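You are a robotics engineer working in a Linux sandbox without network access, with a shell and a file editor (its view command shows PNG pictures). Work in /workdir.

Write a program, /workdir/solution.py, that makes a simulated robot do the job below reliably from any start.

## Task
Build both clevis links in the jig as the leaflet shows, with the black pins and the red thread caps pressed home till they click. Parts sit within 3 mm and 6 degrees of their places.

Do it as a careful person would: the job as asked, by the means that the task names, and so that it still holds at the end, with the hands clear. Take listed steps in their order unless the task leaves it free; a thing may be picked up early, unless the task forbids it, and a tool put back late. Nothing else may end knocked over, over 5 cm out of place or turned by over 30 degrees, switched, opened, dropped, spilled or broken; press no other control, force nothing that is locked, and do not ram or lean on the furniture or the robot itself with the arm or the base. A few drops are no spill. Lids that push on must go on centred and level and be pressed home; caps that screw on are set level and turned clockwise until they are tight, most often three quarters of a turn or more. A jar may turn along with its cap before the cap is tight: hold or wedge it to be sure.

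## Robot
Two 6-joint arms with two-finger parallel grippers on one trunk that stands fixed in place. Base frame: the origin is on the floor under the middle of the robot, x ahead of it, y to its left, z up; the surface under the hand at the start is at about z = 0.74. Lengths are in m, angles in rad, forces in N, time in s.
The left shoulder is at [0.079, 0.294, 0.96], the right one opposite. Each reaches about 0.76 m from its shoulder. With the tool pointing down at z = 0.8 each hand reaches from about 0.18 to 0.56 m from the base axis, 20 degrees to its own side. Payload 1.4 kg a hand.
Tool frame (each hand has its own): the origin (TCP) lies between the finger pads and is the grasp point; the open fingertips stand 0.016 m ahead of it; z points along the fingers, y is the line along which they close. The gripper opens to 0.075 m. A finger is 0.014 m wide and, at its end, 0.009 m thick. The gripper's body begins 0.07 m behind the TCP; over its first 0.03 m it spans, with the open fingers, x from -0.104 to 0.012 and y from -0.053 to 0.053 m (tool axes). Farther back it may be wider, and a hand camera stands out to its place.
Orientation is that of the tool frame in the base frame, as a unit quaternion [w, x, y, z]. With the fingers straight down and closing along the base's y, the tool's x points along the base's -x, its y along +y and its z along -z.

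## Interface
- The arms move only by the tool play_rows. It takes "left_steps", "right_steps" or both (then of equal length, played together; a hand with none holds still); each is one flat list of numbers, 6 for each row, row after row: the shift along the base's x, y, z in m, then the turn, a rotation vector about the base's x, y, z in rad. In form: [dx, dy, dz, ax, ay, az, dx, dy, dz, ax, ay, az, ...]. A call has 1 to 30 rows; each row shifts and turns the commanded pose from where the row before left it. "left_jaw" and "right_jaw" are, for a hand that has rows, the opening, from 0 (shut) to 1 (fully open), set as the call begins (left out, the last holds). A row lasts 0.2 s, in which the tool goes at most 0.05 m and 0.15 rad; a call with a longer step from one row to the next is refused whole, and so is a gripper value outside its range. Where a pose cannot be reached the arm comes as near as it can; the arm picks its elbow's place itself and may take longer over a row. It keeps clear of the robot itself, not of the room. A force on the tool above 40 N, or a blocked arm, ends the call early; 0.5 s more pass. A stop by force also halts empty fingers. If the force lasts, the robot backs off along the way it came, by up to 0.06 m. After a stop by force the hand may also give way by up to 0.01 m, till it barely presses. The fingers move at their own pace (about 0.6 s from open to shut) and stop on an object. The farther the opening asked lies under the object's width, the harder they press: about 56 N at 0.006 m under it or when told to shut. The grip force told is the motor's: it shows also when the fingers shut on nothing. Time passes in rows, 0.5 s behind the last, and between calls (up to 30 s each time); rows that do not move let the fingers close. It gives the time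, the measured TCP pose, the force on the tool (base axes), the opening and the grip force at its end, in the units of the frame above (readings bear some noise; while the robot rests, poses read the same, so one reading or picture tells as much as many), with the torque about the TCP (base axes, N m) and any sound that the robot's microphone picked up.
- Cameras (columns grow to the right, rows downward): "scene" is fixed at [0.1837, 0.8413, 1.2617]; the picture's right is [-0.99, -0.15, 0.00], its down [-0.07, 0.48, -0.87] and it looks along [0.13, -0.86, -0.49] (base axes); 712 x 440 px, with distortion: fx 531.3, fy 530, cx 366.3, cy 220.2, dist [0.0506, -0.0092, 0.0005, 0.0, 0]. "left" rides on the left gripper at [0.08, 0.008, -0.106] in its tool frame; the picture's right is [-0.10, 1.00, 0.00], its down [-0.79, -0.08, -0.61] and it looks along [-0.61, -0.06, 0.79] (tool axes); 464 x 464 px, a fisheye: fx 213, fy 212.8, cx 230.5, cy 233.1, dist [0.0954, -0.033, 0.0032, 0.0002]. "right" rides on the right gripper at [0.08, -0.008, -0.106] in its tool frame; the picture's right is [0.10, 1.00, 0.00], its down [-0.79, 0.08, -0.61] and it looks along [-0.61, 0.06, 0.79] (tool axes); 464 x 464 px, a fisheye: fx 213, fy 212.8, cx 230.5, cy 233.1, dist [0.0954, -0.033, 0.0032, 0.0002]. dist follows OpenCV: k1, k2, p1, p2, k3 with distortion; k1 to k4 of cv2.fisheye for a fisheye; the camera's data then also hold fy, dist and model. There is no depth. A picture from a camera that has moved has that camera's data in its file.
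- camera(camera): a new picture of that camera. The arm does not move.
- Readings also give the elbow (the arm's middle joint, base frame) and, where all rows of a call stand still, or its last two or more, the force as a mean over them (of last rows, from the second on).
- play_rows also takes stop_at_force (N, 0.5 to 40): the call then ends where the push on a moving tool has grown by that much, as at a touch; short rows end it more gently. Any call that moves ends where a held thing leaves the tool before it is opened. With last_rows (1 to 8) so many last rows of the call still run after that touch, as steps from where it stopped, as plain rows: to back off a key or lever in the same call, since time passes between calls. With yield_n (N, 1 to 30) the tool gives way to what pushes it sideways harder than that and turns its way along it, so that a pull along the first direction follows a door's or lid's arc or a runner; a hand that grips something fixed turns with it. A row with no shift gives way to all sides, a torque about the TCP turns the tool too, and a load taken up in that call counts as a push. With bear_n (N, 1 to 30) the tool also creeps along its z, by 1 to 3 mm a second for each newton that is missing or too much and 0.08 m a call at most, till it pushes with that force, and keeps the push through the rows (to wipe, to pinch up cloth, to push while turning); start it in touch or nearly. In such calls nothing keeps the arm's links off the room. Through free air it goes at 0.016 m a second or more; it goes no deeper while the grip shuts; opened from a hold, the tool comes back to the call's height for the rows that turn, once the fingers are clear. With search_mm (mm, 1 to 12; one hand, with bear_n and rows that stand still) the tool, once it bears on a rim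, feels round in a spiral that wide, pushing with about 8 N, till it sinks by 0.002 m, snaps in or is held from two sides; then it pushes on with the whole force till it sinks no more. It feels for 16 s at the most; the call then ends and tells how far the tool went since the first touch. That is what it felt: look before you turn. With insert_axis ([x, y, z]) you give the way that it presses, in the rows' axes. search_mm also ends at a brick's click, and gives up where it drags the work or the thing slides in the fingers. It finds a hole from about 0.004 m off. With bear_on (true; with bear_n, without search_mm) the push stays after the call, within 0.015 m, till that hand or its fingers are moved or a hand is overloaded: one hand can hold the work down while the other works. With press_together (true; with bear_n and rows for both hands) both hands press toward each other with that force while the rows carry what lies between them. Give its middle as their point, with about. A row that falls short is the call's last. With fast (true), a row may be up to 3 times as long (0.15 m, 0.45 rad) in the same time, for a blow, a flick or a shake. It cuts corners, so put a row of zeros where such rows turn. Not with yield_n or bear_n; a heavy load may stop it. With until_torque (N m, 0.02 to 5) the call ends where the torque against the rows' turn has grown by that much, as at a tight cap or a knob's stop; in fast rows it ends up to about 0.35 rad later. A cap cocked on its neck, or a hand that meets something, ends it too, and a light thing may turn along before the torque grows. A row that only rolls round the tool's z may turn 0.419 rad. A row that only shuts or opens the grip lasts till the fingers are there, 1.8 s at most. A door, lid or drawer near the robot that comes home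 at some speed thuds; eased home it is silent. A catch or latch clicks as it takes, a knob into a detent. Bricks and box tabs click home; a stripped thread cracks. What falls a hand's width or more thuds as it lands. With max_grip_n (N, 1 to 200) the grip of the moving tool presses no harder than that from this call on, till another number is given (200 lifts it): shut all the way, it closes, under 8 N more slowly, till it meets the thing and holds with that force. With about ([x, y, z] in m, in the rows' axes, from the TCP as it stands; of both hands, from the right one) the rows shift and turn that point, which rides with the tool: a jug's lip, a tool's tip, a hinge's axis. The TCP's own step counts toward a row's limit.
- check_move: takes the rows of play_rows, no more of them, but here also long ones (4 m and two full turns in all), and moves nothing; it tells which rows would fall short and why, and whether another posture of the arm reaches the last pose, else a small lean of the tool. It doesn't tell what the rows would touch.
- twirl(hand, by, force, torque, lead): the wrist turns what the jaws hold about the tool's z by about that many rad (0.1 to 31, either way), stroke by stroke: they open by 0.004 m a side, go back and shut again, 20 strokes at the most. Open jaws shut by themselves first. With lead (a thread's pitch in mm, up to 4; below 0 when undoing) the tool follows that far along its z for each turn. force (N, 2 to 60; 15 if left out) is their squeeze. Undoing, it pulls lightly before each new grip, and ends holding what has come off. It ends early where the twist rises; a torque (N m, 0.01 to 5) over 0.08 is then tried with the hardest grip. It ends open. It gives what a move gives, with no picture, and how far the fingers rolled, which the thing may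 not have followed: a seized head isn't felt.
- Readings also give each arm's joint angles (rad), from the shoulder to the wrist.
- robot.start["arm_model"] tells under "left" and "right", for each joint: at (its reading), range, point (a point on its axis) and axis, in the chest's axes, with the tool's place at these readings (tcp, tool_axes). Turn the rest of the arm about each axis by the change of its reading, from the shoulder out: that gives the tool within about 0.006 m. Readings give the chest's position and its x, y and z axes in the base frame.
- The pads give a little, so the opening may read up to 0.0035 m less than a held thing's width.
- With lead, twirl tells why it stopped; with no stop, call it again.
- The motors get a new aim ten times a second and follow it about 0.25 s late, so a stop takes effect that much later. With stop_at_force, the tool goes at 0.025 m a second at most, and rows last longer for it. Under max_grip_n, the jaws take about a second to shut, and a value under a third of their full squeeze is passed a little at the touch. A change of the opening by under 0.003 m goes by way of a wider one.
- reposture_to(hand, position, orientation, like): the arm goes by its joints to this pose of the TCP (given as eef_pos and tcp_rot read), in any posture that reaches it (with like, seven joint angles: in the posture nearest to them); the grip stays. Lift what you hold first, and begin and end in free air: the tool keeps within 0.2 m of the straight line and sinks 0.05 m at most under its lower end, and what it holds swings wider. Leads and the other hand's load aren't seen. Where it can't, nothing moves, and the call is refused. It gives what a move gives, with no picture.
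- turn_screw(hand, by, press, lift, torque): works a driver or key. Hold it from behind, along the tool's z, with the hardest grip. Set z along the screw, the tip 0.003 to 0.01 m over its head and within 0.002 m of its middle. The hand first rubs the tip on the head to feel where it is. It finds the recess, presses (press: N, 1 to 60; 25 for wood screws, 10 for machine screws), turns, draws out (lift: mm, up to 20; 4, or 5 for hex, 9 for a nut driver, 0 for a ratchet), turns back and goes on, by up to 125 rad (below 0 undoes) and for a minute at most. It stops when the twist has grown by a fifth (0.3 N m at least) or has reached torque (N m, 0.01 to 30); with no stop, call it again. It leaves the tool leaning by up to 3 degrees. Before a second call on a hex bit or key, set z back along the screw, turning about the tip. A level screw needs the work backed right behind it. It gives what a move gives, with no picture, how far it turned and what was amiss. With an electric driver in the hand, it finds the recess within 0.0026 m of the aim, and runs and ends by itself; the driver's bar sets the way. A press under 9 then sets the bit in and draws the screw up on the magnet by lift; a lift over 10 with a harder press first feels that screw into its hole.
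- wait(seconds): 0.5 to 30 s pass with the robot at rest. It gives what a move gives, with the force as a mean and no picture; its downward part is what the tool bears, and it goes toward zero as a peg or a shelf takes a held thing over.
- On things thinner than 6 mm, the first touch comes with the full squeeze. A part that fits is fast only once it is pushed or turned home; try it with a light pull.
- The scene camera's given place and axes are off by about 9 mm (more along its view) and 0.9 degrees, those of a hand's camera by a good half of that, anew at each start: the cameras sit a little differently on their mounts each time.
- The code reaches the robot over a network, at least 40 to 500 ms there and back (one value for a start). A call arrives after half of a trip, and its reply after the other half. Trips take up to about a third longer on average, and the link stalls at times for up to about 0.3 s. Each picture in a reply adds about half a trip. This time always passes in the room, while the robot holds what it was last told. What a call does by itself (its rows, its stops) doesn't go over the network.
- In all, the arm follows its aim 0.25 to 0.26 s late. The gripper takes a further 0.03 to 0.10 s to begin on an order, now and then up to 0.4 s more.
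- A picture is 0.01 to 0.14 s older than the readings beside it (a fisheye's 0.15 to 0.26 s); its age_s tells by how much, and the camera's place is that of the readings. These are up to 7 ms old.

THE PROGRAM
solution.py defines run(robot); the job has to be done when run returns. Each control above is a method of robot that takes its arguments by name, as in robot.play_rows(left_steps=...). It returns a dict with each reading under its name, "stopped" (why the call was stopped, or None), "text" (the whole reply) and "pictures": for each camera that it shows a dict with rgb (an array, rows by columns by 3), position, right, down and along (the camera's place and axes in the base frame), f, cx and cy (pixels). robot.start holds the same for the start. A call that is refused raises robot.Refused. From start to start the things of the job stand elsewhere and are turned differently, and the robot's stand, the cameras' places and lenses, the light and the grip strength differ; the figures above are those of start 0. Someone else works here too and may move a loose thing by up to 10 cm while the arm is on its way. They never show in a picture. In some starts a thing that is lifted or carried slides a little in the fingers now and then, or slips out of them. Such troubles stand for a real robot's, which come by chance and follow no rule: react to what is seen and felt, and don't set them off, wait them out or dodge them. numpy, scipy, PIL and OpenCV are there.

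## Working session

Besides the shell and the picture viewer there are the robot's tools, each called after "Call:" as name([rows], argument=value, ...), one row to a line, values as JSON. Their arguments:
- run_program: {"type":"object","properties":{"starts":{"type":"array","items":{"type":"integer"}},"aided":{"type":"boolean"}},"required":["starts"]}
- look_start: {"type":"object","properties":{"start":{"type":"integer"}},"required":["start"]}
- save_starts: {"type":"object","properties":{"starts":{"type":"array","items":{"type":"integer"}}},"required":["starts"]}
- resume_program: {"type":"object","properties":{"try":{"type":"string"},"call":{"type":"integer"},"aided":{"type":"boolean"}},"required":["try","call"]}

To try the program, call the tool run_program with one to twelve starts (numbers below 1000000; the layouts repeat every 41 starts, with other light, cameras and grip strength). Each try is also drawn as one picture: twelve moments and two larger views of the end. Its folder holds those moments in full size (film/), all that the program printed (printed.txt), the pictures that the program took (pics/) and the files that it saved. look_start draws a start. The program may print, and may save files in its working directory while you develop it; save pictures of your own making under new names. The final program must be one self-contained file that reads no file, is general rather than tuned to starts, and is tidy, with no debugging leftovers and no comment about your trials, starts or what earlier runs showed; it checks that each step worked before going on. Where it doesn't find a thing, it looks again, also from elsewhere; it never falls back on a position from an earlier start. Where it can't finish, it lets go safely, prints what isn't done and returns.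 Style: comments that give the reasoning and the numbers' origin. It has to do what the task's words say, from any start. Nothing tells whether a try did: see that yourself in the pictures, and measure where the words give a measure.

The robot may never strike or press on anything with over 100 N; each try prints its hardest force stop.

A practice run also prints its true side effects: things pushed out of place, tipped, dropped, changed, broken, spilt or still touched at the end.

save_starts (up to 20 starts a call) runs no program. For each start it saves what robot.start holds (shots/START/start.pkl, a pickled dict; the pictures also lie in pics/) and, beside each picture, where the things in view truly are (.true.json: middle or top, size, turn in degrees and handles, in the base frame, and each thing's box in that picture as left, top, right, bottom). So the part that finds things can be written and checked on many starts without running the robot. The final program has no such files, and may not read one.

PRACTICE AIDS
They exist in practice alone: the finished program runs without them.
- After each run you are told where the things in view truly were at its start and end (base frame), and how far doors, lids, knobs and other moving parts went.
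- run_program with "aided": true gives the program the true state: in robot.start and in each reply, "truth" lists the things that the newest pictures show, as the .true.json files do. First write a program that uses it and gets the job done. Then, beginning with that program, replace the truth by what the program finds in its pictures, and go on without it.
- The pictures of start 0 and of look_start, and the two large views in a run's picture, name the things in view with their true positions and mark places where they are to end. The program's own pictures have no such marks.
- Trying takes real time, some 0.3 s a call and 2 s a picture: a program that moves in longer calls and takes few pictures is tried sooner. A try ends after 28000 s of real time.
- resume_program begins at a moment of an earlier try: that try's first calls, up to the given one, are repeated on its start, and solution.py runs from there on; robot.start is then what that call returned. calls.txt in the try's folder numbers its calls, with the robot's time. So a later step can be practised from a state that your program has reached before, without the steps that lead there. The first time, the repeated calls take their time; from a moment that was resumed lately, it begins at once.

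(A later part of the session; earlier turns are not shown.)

View /workdir/v/a.png

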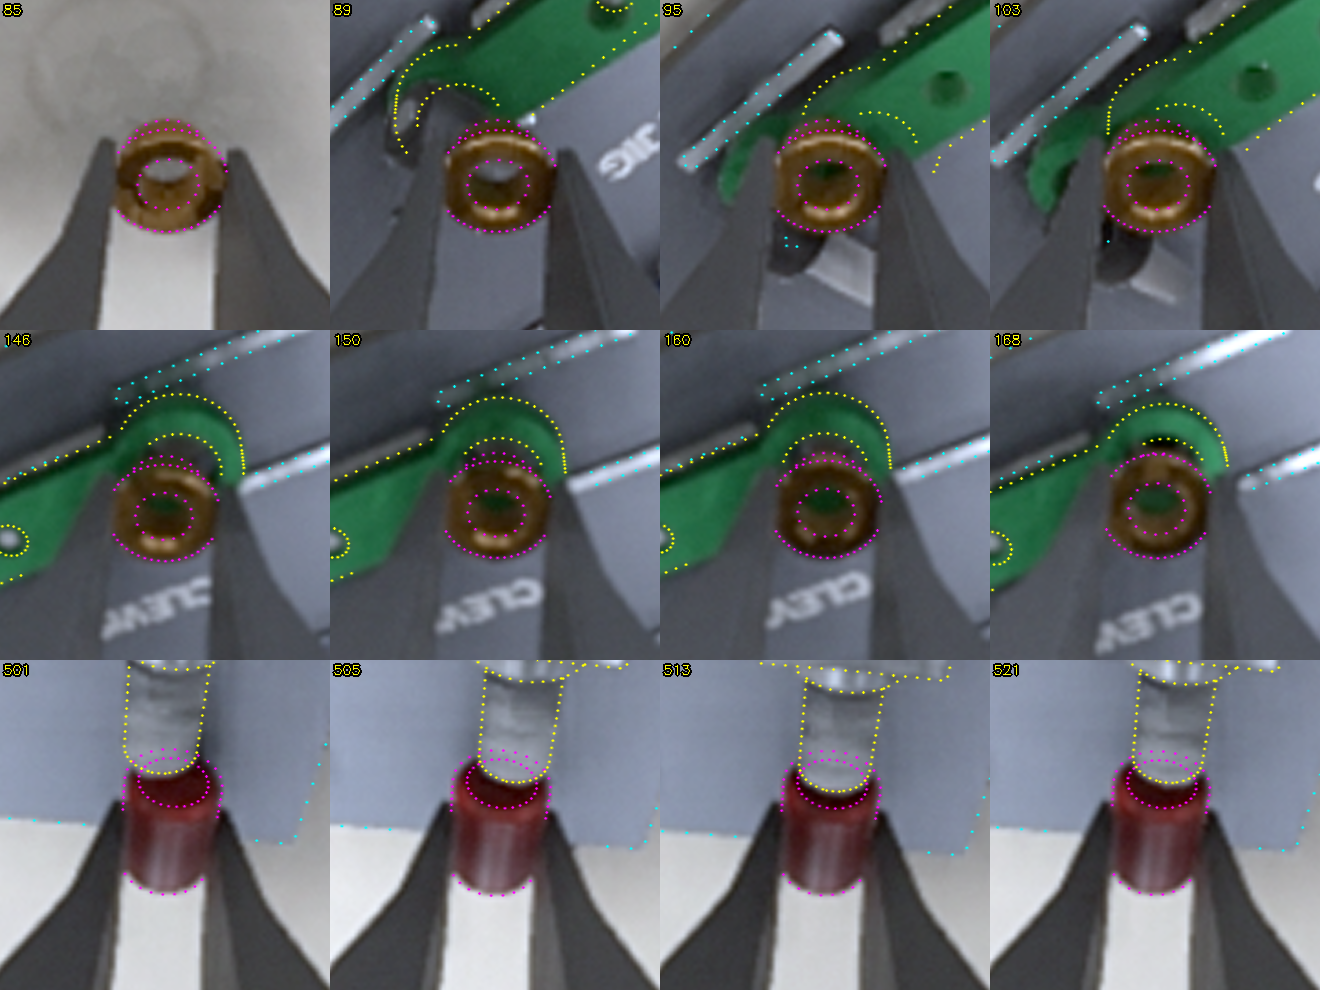

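```bash
cd /workdir; wc -l src/*.py; cat src/10_geometry.py src/20_vision.py
```

```text
   154 src/10_geometry.py
   278 src/20_vision.py
   100 src/30_models.py
    88 src/35_calibration.py
    63 src/40_room.py
   171 src/45_arm.py
   122 src/50_scene.py
   268 src/55_find.py
   260 src/60_plan.py
   115 src/65_look.py
   152 src/70_skills.py
   240 src/75_fit.py
   105 src/80_job.py
  2116 total
import re
from itertools import product

import cv2
import numpy as np
from scipy.optimize import linear_sum_assignment
from scipy.spatial import ConvexHull
from scipy.spatial.transform import Rotation

MM = 0.001
DEG = np.pi / 180
TABLE = 0.74
UP = np.array([0.0, 0.0, 1.0])
HANDS = ("left", "right")


# ---------------------------------------------------------------- geometry

def unit(v):
    v = np.asarray(v, float)
    return v / (np.linalg.norm(v, axis=-1, keepdims=True) + 1e-12)


def rot(axis, angle):
    """Turn about x, y or z (0, 1, 2); angle may be an array."""
    angle = np.asarray(angle, float)
    R = np.zeros(angle.shape + (3, 3))
    i, j = (axis + 1) % 3, (axis + 2) % 3
    R[..., axis, axis] = 1
    R[..., i, i] = R[..., j, j] = np.cos(angle)
    R[..., j, i] = np.sin(angle)
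    R[..., i, j] = -np.sin(angle)
    return R


def pose(p=(0, 0, 0), R=np.eye(3)):
    p, R = np.asarray(p, float), np.asarray(R, float)
    T = np.zeros(np.broadcast_shapes(p.shape[:-1], R.shape[:-2]) + (4, 4))
    T[..., :3, :3], T[..., :3, 3], T[..., 3, 3] = R, p, 1
    return T


def inv(T):
    R = np.swapaxes(T[..., :3, :3], -1, -2)
    return pose(-(R @ T[..., :3, 3:])[..., 0], R)


def act(T, P):
    """The points P carried by the pose T, or by each pose of a stack."""
    moved = np.asarray(P, float) @ np.swapaxes(T[..., :3, :3], -1, -2)
    return moved + (T[:3, 3] if T.ndim == 2 else T[..., None, :3, 3])


def twist(x):
    return pose(x[:3], Rotation.from_rotvec(x[3:6]).as_matrix())


def untwist(T):
    return np.r_[T[:3, 3], Rotation.from_matrix(T[:3, :3]).as_rotvec()]


def step_between(A, B):
    """Shift and turn from pose A to pose B, in the base's axes."""
    return np.r_[B[:3, 3] - A[:3, 3], Rotation.from_matrix(B[:3, :3] @ A[:3, :3].T).as_rotvec()]


def stepped(T, step):
    return pose(T[:3, 3] + step[:3], Rotation.from_rotvec(step[3:]).as_matrix() @ T[:3, :3])


def raised(T, height):
    return pose((0, 0, height)) @ T


def heading(v):
    return np.arctan2(v[..., 1], v[..., 0])


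def wrap(angle):
    return (angle + np.pi) % (2 * np.pi) - np.pi


def spread(shift, turn, axes=np.eye(3), about=(0, 0, 0)):
    """Covariance of a pose in its own frame, from deviations in mm and degrees
    along the given axes (columns), the turns being about the given point."""
    B = np.zeros((6, 6))
    B[:3, :3] = axes * np.multiply(shift, MM)
    B[3:, 3:] = axes * np.multiply(turn, DEG)
    B[:3, 3:] = np.cross(about, B[3:, 3:].T).T
    return B @ B.T


def grid(xs, ys, z):
    X, Y = np.meshgrid(xs, ys, indexing="ij")
    return np.dstack([X, Y, np.full_like(X, z)])


# ---------------------------------------------------------------- the arms' joints
# Lengths, offsets and ranges are those of robot.start["arm_model"]. The two
# arms are mirror images. The model's third joint is fixed and is left out.

MIRROR = {"left": -1.0, "right": 1.0}
LINKS = np.array([0.264, 0.2522, 0.074])
ELBOW_ZERO = 0.2402
LEAST_BEND = 0.2        # a nearly straight elbow cannot steer outward, so that counts as a limit too
WRIST_TO_TCP = np.array([0.044, 0.0, 0.1663])
JOINT_LOW = np.array([-2.583, -1.536, 0.035, -1.536, 0.035, -2.059])
JOINT_HIGH = np.array([3.019, 2.059, 3.054, 1.536, 3.107, 2.059])
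DOWN = np.diag([-1.0, 1.0, -1.0])


def shoulder(hand):
    return np.array([0.06, -0.3 * MIRROR[hand], 0.96])


def tool_axes(yaw, tilt=0.0):
    """Fingers down, the camera looking along yaw; tilt swings the tips that way."""
    return rot(2, yaw) @ rot(1, -np.asarray(tilt)) @ DOWN


def link_angles(q):
    return np.stack([q[..., 1], q[..., 1] + q[..., 2] - ELBOW_ZERO, q[..., 1:4].sum(-1)], -1)


def forward(hand, q):
    m, a = MIRROR[hand], link_angles(q)
    out, turn = 0.02 + np.sin(a) @ LINKS, m * q[..., 0]
    R = (rot(2, turn) @ rot(1, a[..., 2] - np.pi) @ rot(0, m * (np.pi / 2 - q[..., 4]))
         @ DOWN @ rot(2, m * q[..., 5]))
    wrist = np.stack([out * np.cos(turn), out * np.sin(turn), np.cos(a) @ LINKS], -1)
    return pose(shoulder(hand) + wrist + R @ WRIST_TO_TCP, R)


def inverse(hand, T):
    """Joint angles (elbow up) for tool poses, and the least room (rad) that a joint has left."""
    m, R = MIRROR[hand], T[..., :3, :3]
    wrist = T[..., :3, 3] - R @ WRIST_TO_TCP - shoulder(hand)
    turn = heading(wrist)
    M = rot(2, -turn) @ R
    pitch = np.arctan2(M[..., 0, 2], M[..., 2, 2]) % (2 * np.pi)
    roll = np.arcsin(np.clip(M[..., 1, 2], -1, 1))
    spin = np.swapaxes(rot(1, pitch - np.pi) @ rot(0, roll) @ DOWN, -1, -2) @ M
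    upper, fore, short = LINKS
    out = np.hypot(wrist[..., 0], wrist[..., 1]) - 0.02 - short * np.sin(pitch)
    up = wrist[..., 2] - short * np.cos(pitch)
    cosine = (out ** 2 + up ** 2 - upper ** 2 - fore ** 2) / (2 * upper * fore)
    bend = np.arccos(np.clip(cosine, -1, 1))
    lift = np.arctan2(out, up) - np.arctan2(fore * np.sin(bend), upper + fore * np.cos(bend))
    q = np.stack([m * turn, lift, bend + ELBOW_ZERO, pitch - lift - bend - ELBOW_ZERO,
                  np.pi / 2 - m * roll, m * heading(spin[..., 0])], -1)
    room = np.minimum(q - JOINT_LOW, JOINT_HIGH - q).min(-1)
    return q, np.minimum(room, np.where(cosine > 1, 1 - cosine, bend) - LEAST_BEND)


# ---------------------------------------------------------------- pictures

class View:
    """A picture with its lens and its place T (columns: right, down, along)."""

    def __init__(self, picture):
        self.rgb = np.asarray(picture["rgb"], np.float32)
        u, _, vt = np.linalg.svd(np.array([picture[k] for k in ("right", "down", "along")], float).T)
        self.T = pose(picture["position"], u @ vt)
        self.f = np.array([picture["f"], picture["fy"]], float)
        # The lens data count from the picture's corner, OpenCV from the first pixel's middle.
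        self.c = np.array([picture["cx"], picture["cy"]], float) - 0.5
        self.k = np.array(picture["dist"], float)
        self.cache, self.screens = {}, []

    def balance(self, table_colour):
        """Scale the colours so that the table is a grey of 180, also where its red runs into the limit of 255."""
        rgb, clipped = self.rgb * (180 / table_colour).astype(np.float32), np.clip(self.rgb / 10 - 24.2, 0, 1)
        self.rgb = rgb + clipped * (1 - clipped[..., 2:]) * (rgb.max(-1, keepdims=True) - rgb)
        self.cache = {}

    def bent(self, angle):
        s, k = angle * angle, self.k
        return 1 + s * (k[0] + s * (k[1] + s * (k[2] + s * k[3])))

    def pixel(self, P):
        """Pixels of points given in the camera's own frame."""
        r = np.hypot(P[..., 0], P[..., 1]) + 1e-12
        angle = np.minimum(np.arctan2(r, P[..., 2]), 1.6)
        return P[..., :2] * (angle * self.bent(angle) / r)[..., None] * self.f + self.c

    def project(self, P):
        return self.pixel((np.asarray(P, float) - self.T[:3, 3]) @ self.T[:3, :3])

    def ray(self, uv):
        n = (np.asarray(uv, float) - self.c) / self.f
        r = angle = np.hypot(n[..., 0], n[..., 1]) + 1e-12
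        for _ in range(8):
            angle = r / self.bent(angle)
        own = np.concatenate([n * (np.sin(angle) / r)[..., None], np.cos(angle)[..., None]], -1)
        return own @ self.T[:3, :3].T

    def on_level(self, uv, z):
        d = self.ray(uv)
        return self.T[:3, 3] + d * ((z - self.T[2, 3]) / np.minimum(d[..., 2], -1e-3))[..., None]

    def inside(self, uv, border=6):
        """The fisheye shows a disc of about 250 px radius, cut by the frame."""
        size = np.array(self.rgb.shape[1::-1])
        return ((np.linalg.norm(uv - self.c, axis=-1) < 250 - border)
                & (uv > border).all(-1) & (uv < size - 1 - border).all(-1))

    def channel(self, weights):
        """A weighted sum of the colours, and its smoothed slopes."""
        if weights not in self.cache:
            image = self.rgb @ np.array(weights, np.float32)
            soft = cv2.GaussianBlur(image, (0, 0), 0.9)
            self.cache[weights] = image, np.dstack(np.gradient(soft)[::-1])
        return self.cache[weights]


def sample(image, uv, how=cv2.INTER_LINEAR):
    uv = np.asarray(uv, np.float32)
    return cv2.remap(image, uv[..., 0], uv[..., 1], how, borderMode=cv2.BORDER_REPLICATE)


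GREY = (0.33, 0.34, 0.33)


# ---------------------------------------------------------------- solid models

def box(xs, ys, zs):
    return np.array([(x, y, z) for x in xs for y in ys for z in zs], float)


def lathe(profile, axis=2, at=(0, 0, 0), n=24):
    """Corner points of a round body; profile lists (radius, place along the axis)."""
    a = (np.arange(n) + 0.5) * 2 * np.pi / n
    grow = 2 / (1 + np.cos(np.pi / n))      # the polygon's mean radius is then the round one
    rings = [np.c_[r * grow * np.cos(a), r * grow * np.sin(a), np.full(n, h)] for r, h in profile]
    return np.roll(np.concatenate(rings), axis - 2, axis=1) + at


class Shape:
    """Convex pieces (given in mm) and points on those of their edges that a camera can see.

    An edge's tone says how the shape's colour channel changes on crossing it into
    the piece: +1 rises, -1 falls, 0 either way."""

    def __init__(self, channel=GREY):
        self.channel = channel
        self.planes, self.corners, self.marks = [], [], np.zeros((0, 16))

    def piece(self, points, outline=None, top=None, gap=1.5):
        """outline: tone of the piece's silhouette; top: tone of its top face's rim."""
        points = np.asarray(points, float) * MM
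        hull = ConvexHull(points)
        self.planes.append(np.unique(hull.equations.round(7), axis=0))
        self.corners.append(points[hull.vertices])
        for face, (corners, neighbours) in enumerate(zip(hull.simplices, hull.neighbors)):
            for k, other in enumerate(neighbours):
                n1, n2 = hull.equations[face, :3], hull.equations[other, :3]
                rim = top is not None and max(n1[2], n2[2]) > 0.99 and n1 @ n2 < 0.85
                if other > face and n1 @ n2 < 0.9999 and (rim or outline is not None):
                    a, b = points[np.delete(corners, k)]
                    if np.cross(n1, n2) @ (b - a) < 0:
                        a, b = b, a
                    tones = top if outline is None else outline, top if rim else np.nan
                    self.line(a, b, n1, n2, tones, gap, len(self.planes) - 1)
        return self

    def line(self, a, b, n1, n2, tones, gap, owner):
        length = np.linalg.norm(b - a)
        count = max(1, round(length / (gap * MM)))
        rest = np.r_[(b - a) / length, n1, n2, tones, length / count, owner]
        rows = [np.r_[a + (i + 0.5) / count * (b - a), rest] for i in range(count)]
        self.marks = np.vstack([self.marks] + rows)

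    def wire(self, points, facing, tone, gap=1.5):
        """An edge that is seen whenever the direction `facing` looks at the camera."""
        points = np.asarray(points, float) * MM
            self.line(a, b, facing, np.zeros(3), (tone, np.nan), gap, -1)
        return self

    def ring(self, at, radius, tone, axis=2, side=1, n=20):
        points = lathe([(radius, 0)], axis, at, n)[::side]
        return self.wire(np.vstack([points, points[:1]]), np.eye(3)[axis] * side, tone)

    def joined(self):
        """Drop the edges that lie on another piece, where pieces merge into one face."""
        for i, planes in enumerate(self.planes):
            within = (self.marks[:, :3] @ planes[:, :3].T + planes[:, 3]).max(1) < 0.02 * MM
            self.marks = self.marks[~within | np.isin(self.marks[:, 15], (i, -1))]
        return self

    def hides(self, eye, P, grow=0.0, owner=None):
        """Which of the points P lie in or behind a piece, seen from eye."""
        hidden = np.zeros(len(P), bool)
        for i, planes in enumerate(self.planes):
            start = planes[:, :3] @ eye + planes[:, 3] - grow
            rate = (P - eye) @ planes[:, :3].T
            t = -start / np.where(np.abs(rate) < 1e-12, 1e-12, rate)
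            hit = np.where(rate < 0, t, 0).max(1) < np.minimum(np.where(rate < 0, 1, t).min(1), 1)
            hidden |= hit if owner is None else hit & (owner != i)
        return hidden

    def edges(self, eye):
        """Points, directions (the piece on their left), tones and lengths of the edges seen from eye."""
        m = self.marks
        front1, front2 = (((eye - m[:, :3]) * m[:, k:k + 3]).sum(1) > 0 for k in (6, 9))
        rim = front1 & front2 & ~np.isnan(m[:, 13])
        way = np.where(np.where(rim, m[:, 8] > m[:, 11], front1), 1, -1)
        tone = np.where(rim, m[:, 13], m[:, 12])
        seen = np.flatnonzero((front1 != front2) | rim)
        near = m[seen, :3] + unit(eye - m[seen, :3]) * 0.3 * MM
        seen = seen[~self.hides(eye, near, 0.0, m[seen, 15])]
        return m[seen, :3], m[seen, 3:6] * way[seen, None], tone[seen], m[seen, 14]


# ---------------------------------------------------------------- fitting a model to a picture

class Outline:
    """The visible edges of a shape at pose T in one picture, and how they move with the pose."""

    def __init__(self, view, shape, T, screens=()):
        own = inv(view.T) @ T
        P, D, tone, length = shape.edges(inv(own)[:3, 3])
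        uv = view.pixel(act(own, P))
        along = (view.pixel(act(own, P + D * 1e-4)) - uv) * 1e4
        length = length * np.linalg.norm(along, axis=1)
        keep = view.inside(uv) & (length > 0.2)
        for screen, at, grow in screens:
            keep[keep] = ~screen.hides((inv(at) @ view.T)[:3, 3], act(inv(at) @ T, P[keep]), grow)
        self.view, self.P, self.uv, self.tone = view, P[keep], uv[keep], tone[keep]
        self.length = np.minimum(length[keep], 4.0)
        self.normal = unit(along[keep])[:, ::-1] * (1, -1)
        self.image, self.slope = view.channel(shape.channel)
        moves = [np.tile(e, (len(self.P), 1)) for e in np.eye(3)] + [np.cross(e, self.P) for e in np.eye(3)]
        self.flow = np.stack([(view.pixel(act(own, self.P + 1e-5 * m)) - self.uv) * 1e5 for m in moves], -1)

    def support(self, shifts):
        """For each trial shift of the pose, the share of the outline that lies on a like edge."""
        pick = slice(None, None, max(1, len(self.P) // 160))
        flow, weight = self.flow[pick], self.length[pick]
        uv = self.uv[pick] + (shifts @ flow.reshape(-1, 6).T).reshape(len(shifts), -1, 2)
        slope = sample(self.slope, uv)
        size = np.hypot(slope[..., 0], slope[..., 1])
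        cosine = (slope * self.normal[pick].astype(np.float32)).sum(-1) / (size + 1e-3)
        cosine = np.where(self.tone[pick] == 0, np.abs(cosine), np.maximum(cosine * self.tone[pick], 0))
        return (cosine ** 4 * size / (size + 4)) @ weight / weight.sum()

    def offsets(self, reach):
        """How far along its normal each point has to go to the nearest strong edge, and that edge's slope."""
        d = np.arange(-reach - 1.5, reach + 1.6, 0.5)
        line = self.uv[:, None] + d[:, None] * self.normal[:, None]
        side = self.normal[:, None, ::-1] * (0.7, -0.7)
        p = sum(sample(self.image, line + s * side, cv2.INTER_CUBIC) for s in (-1, 0, 1)) / 3
        g = (p[:, 3:-1] - p[:, 1:-3]) / 2 + (p[:, 4:] - p[:, :-4]) / 4
        like = np.where(self.tone[:, None] == 0, np.abs(g), g * self.tone[:, None])
        a, mid, b = like[:, :-2], like[:, 1:-1], like[:, 2:]
        height = np.where((mid >= a) & (mid > b), np.maximum(mid, 0), 0)
        where = d[3:-3] + np.clip(0.25 * (a - b) / np.minimum(a + b - 2 * mid, -1e-6), -0.5, 0.5)
        best = (np.sqrt(height) * np.exp(-0.5 * (where / (0.6 * reach)) ** 2)).argmax(1)
        rows = np.arange(len(best))
        return where[rows, best], height[rows, best] * np.sign(g[rows, best + 1])


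class Fit:
    """A pose with its covariance; match is the share of the visible outline that was found."""

    def __init__(self, T, cov, match=0.0, length=0.0, support=0.0):
        self.T, self.cov, self.match, self.length, self.support = T, cov, match, length, support


def root(cov):
    values, vectors = np.linalg.eigh(cov)
    return vectors * np.sqrt(np.maximum(values, 0))


def search(view, shape, T, cov, screens=(), trials=1500):
    """The pose within the covariance whose outline lies best on the picture's edges."""
    outline = Outline(view, shape, T, screens)
    if len(outline.P) < 8:
        return T
    B, rng = root(cov), np.random.default_rng(0)
    x = np.vstack([np.zeros(6), rng.normal(size=(trials, 6)) * 1.3])
    # Later rounds scatter round the best trials, by about a pixel along each of the pose's ways.
    _, pixels, ways = np.linalg.svd((outline.flow @ B).reshape(-1, 6) / np.sqrt(len(outline.P)),
                                    full_matrices=False)
    for width in (1.5, 0.8, 0.4, None):
        score = outline.support(x @ B.T) - 0.004 * (x * x).sum(1)
        best = x[np.argsort(-score)[:12]]
        if width:
            noise = rng.normal(size=(12 * 25, 6)) * np.minimum(width / (pixels + 1e-9), 0.5 * width)
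            x = np.vstack([best, np.repeat(best, 25, 0) + noise @ ways])
    return T @ twist(B @ best[0])


def fit(view, shape, T, cov, screens=(), trials=1500):
    """Refine the expected pose T (with covariance cov) of a shape by the edges in one picture.

    screens lists (shape, pose, margin) of what may stand in the way, besides the robot itself."""
    screens, B = [*view.screens, *screens], root(cov)
    at = search(view, shape, T, cov, screens, trials)
    x = np.r_[np.linalg.lstsq(B, untwist(inv(T) @ at), rcond=1e-6)[0], 0, 0]
    for reach in (3.0, 2.0, 2.0):
        outline = Outline(view, shape, T @ twist(B @ x[:6]), screens)
        if outline.length.sum() < 15:
            return Fit(T, cov)
        offset, height = outline.offsets(reach)
        # Two more unknowns keep the shape's size from being taken for its distance: blur moves all edges
        # toward their dark or bright side by some 0.2 px, and the model's size is good to about 0.25 mm.
        flow = np.einsum("ni,nij->nj", outline.normal, outline.flow)
        growth = (flow[:, :3] * outline.P).sum(1) / np.linalg.norm(shape.marks[:, :3], axis=1).max()
        J = np.c_[flow @ B, 0.2 * np.sign(height), 0.25 * MM * growth]
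        offset = offset + J[:, :6] @ x[:6]
        # Edge points are good to about 0.3 px, and their errors hang together over some 8 px.
        trust = outline.length / 8 / 0.3 ** 2 * height ** 2 / (height ** 2 + 25)
        for _ in range(4):
            weight = trust / (1 + ((offset - J @ x) / (0.25 * reach)) ** 2)
            H = np.eye(8) + J.T @ (J * weight[:, None])
            x = np.linalg.solve(H, J.T @ (weight * offset))
    found = (np.abs(offset - J @ x) < 0.8) & (np.abs(height) > 2.5)
    return Fit(T @ twist(B @ x[:6]), B @ np.linalg.inv(H)[:6, :6] @ B.T,
               outline.length @ found / outline.length.sum(), outline.length.sum(),
               outline.support(np.zeros((1, 6)))[0])


def silhouette(view, shape, T):
    """A mask of the pixels that a shape covers."""
    mask = np.zeros(view.rgb.shape[:2], np.uint8)
    for corners in shape.corners:
        # The lens bends long edges, so points between the corners are drawn too.
        points = np.vstack([corners, ((corners[:, None] + corners) / 2).reshape(-1, 3)]) if len(corners) < 20 else corners
        hull = cv2.convexHull(np.round(view.project(act(T, points)) * 8).astype(np.int32))
        cv2.fillConvexPoly(mask, hull, 1, shift=3)
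    return mask
```

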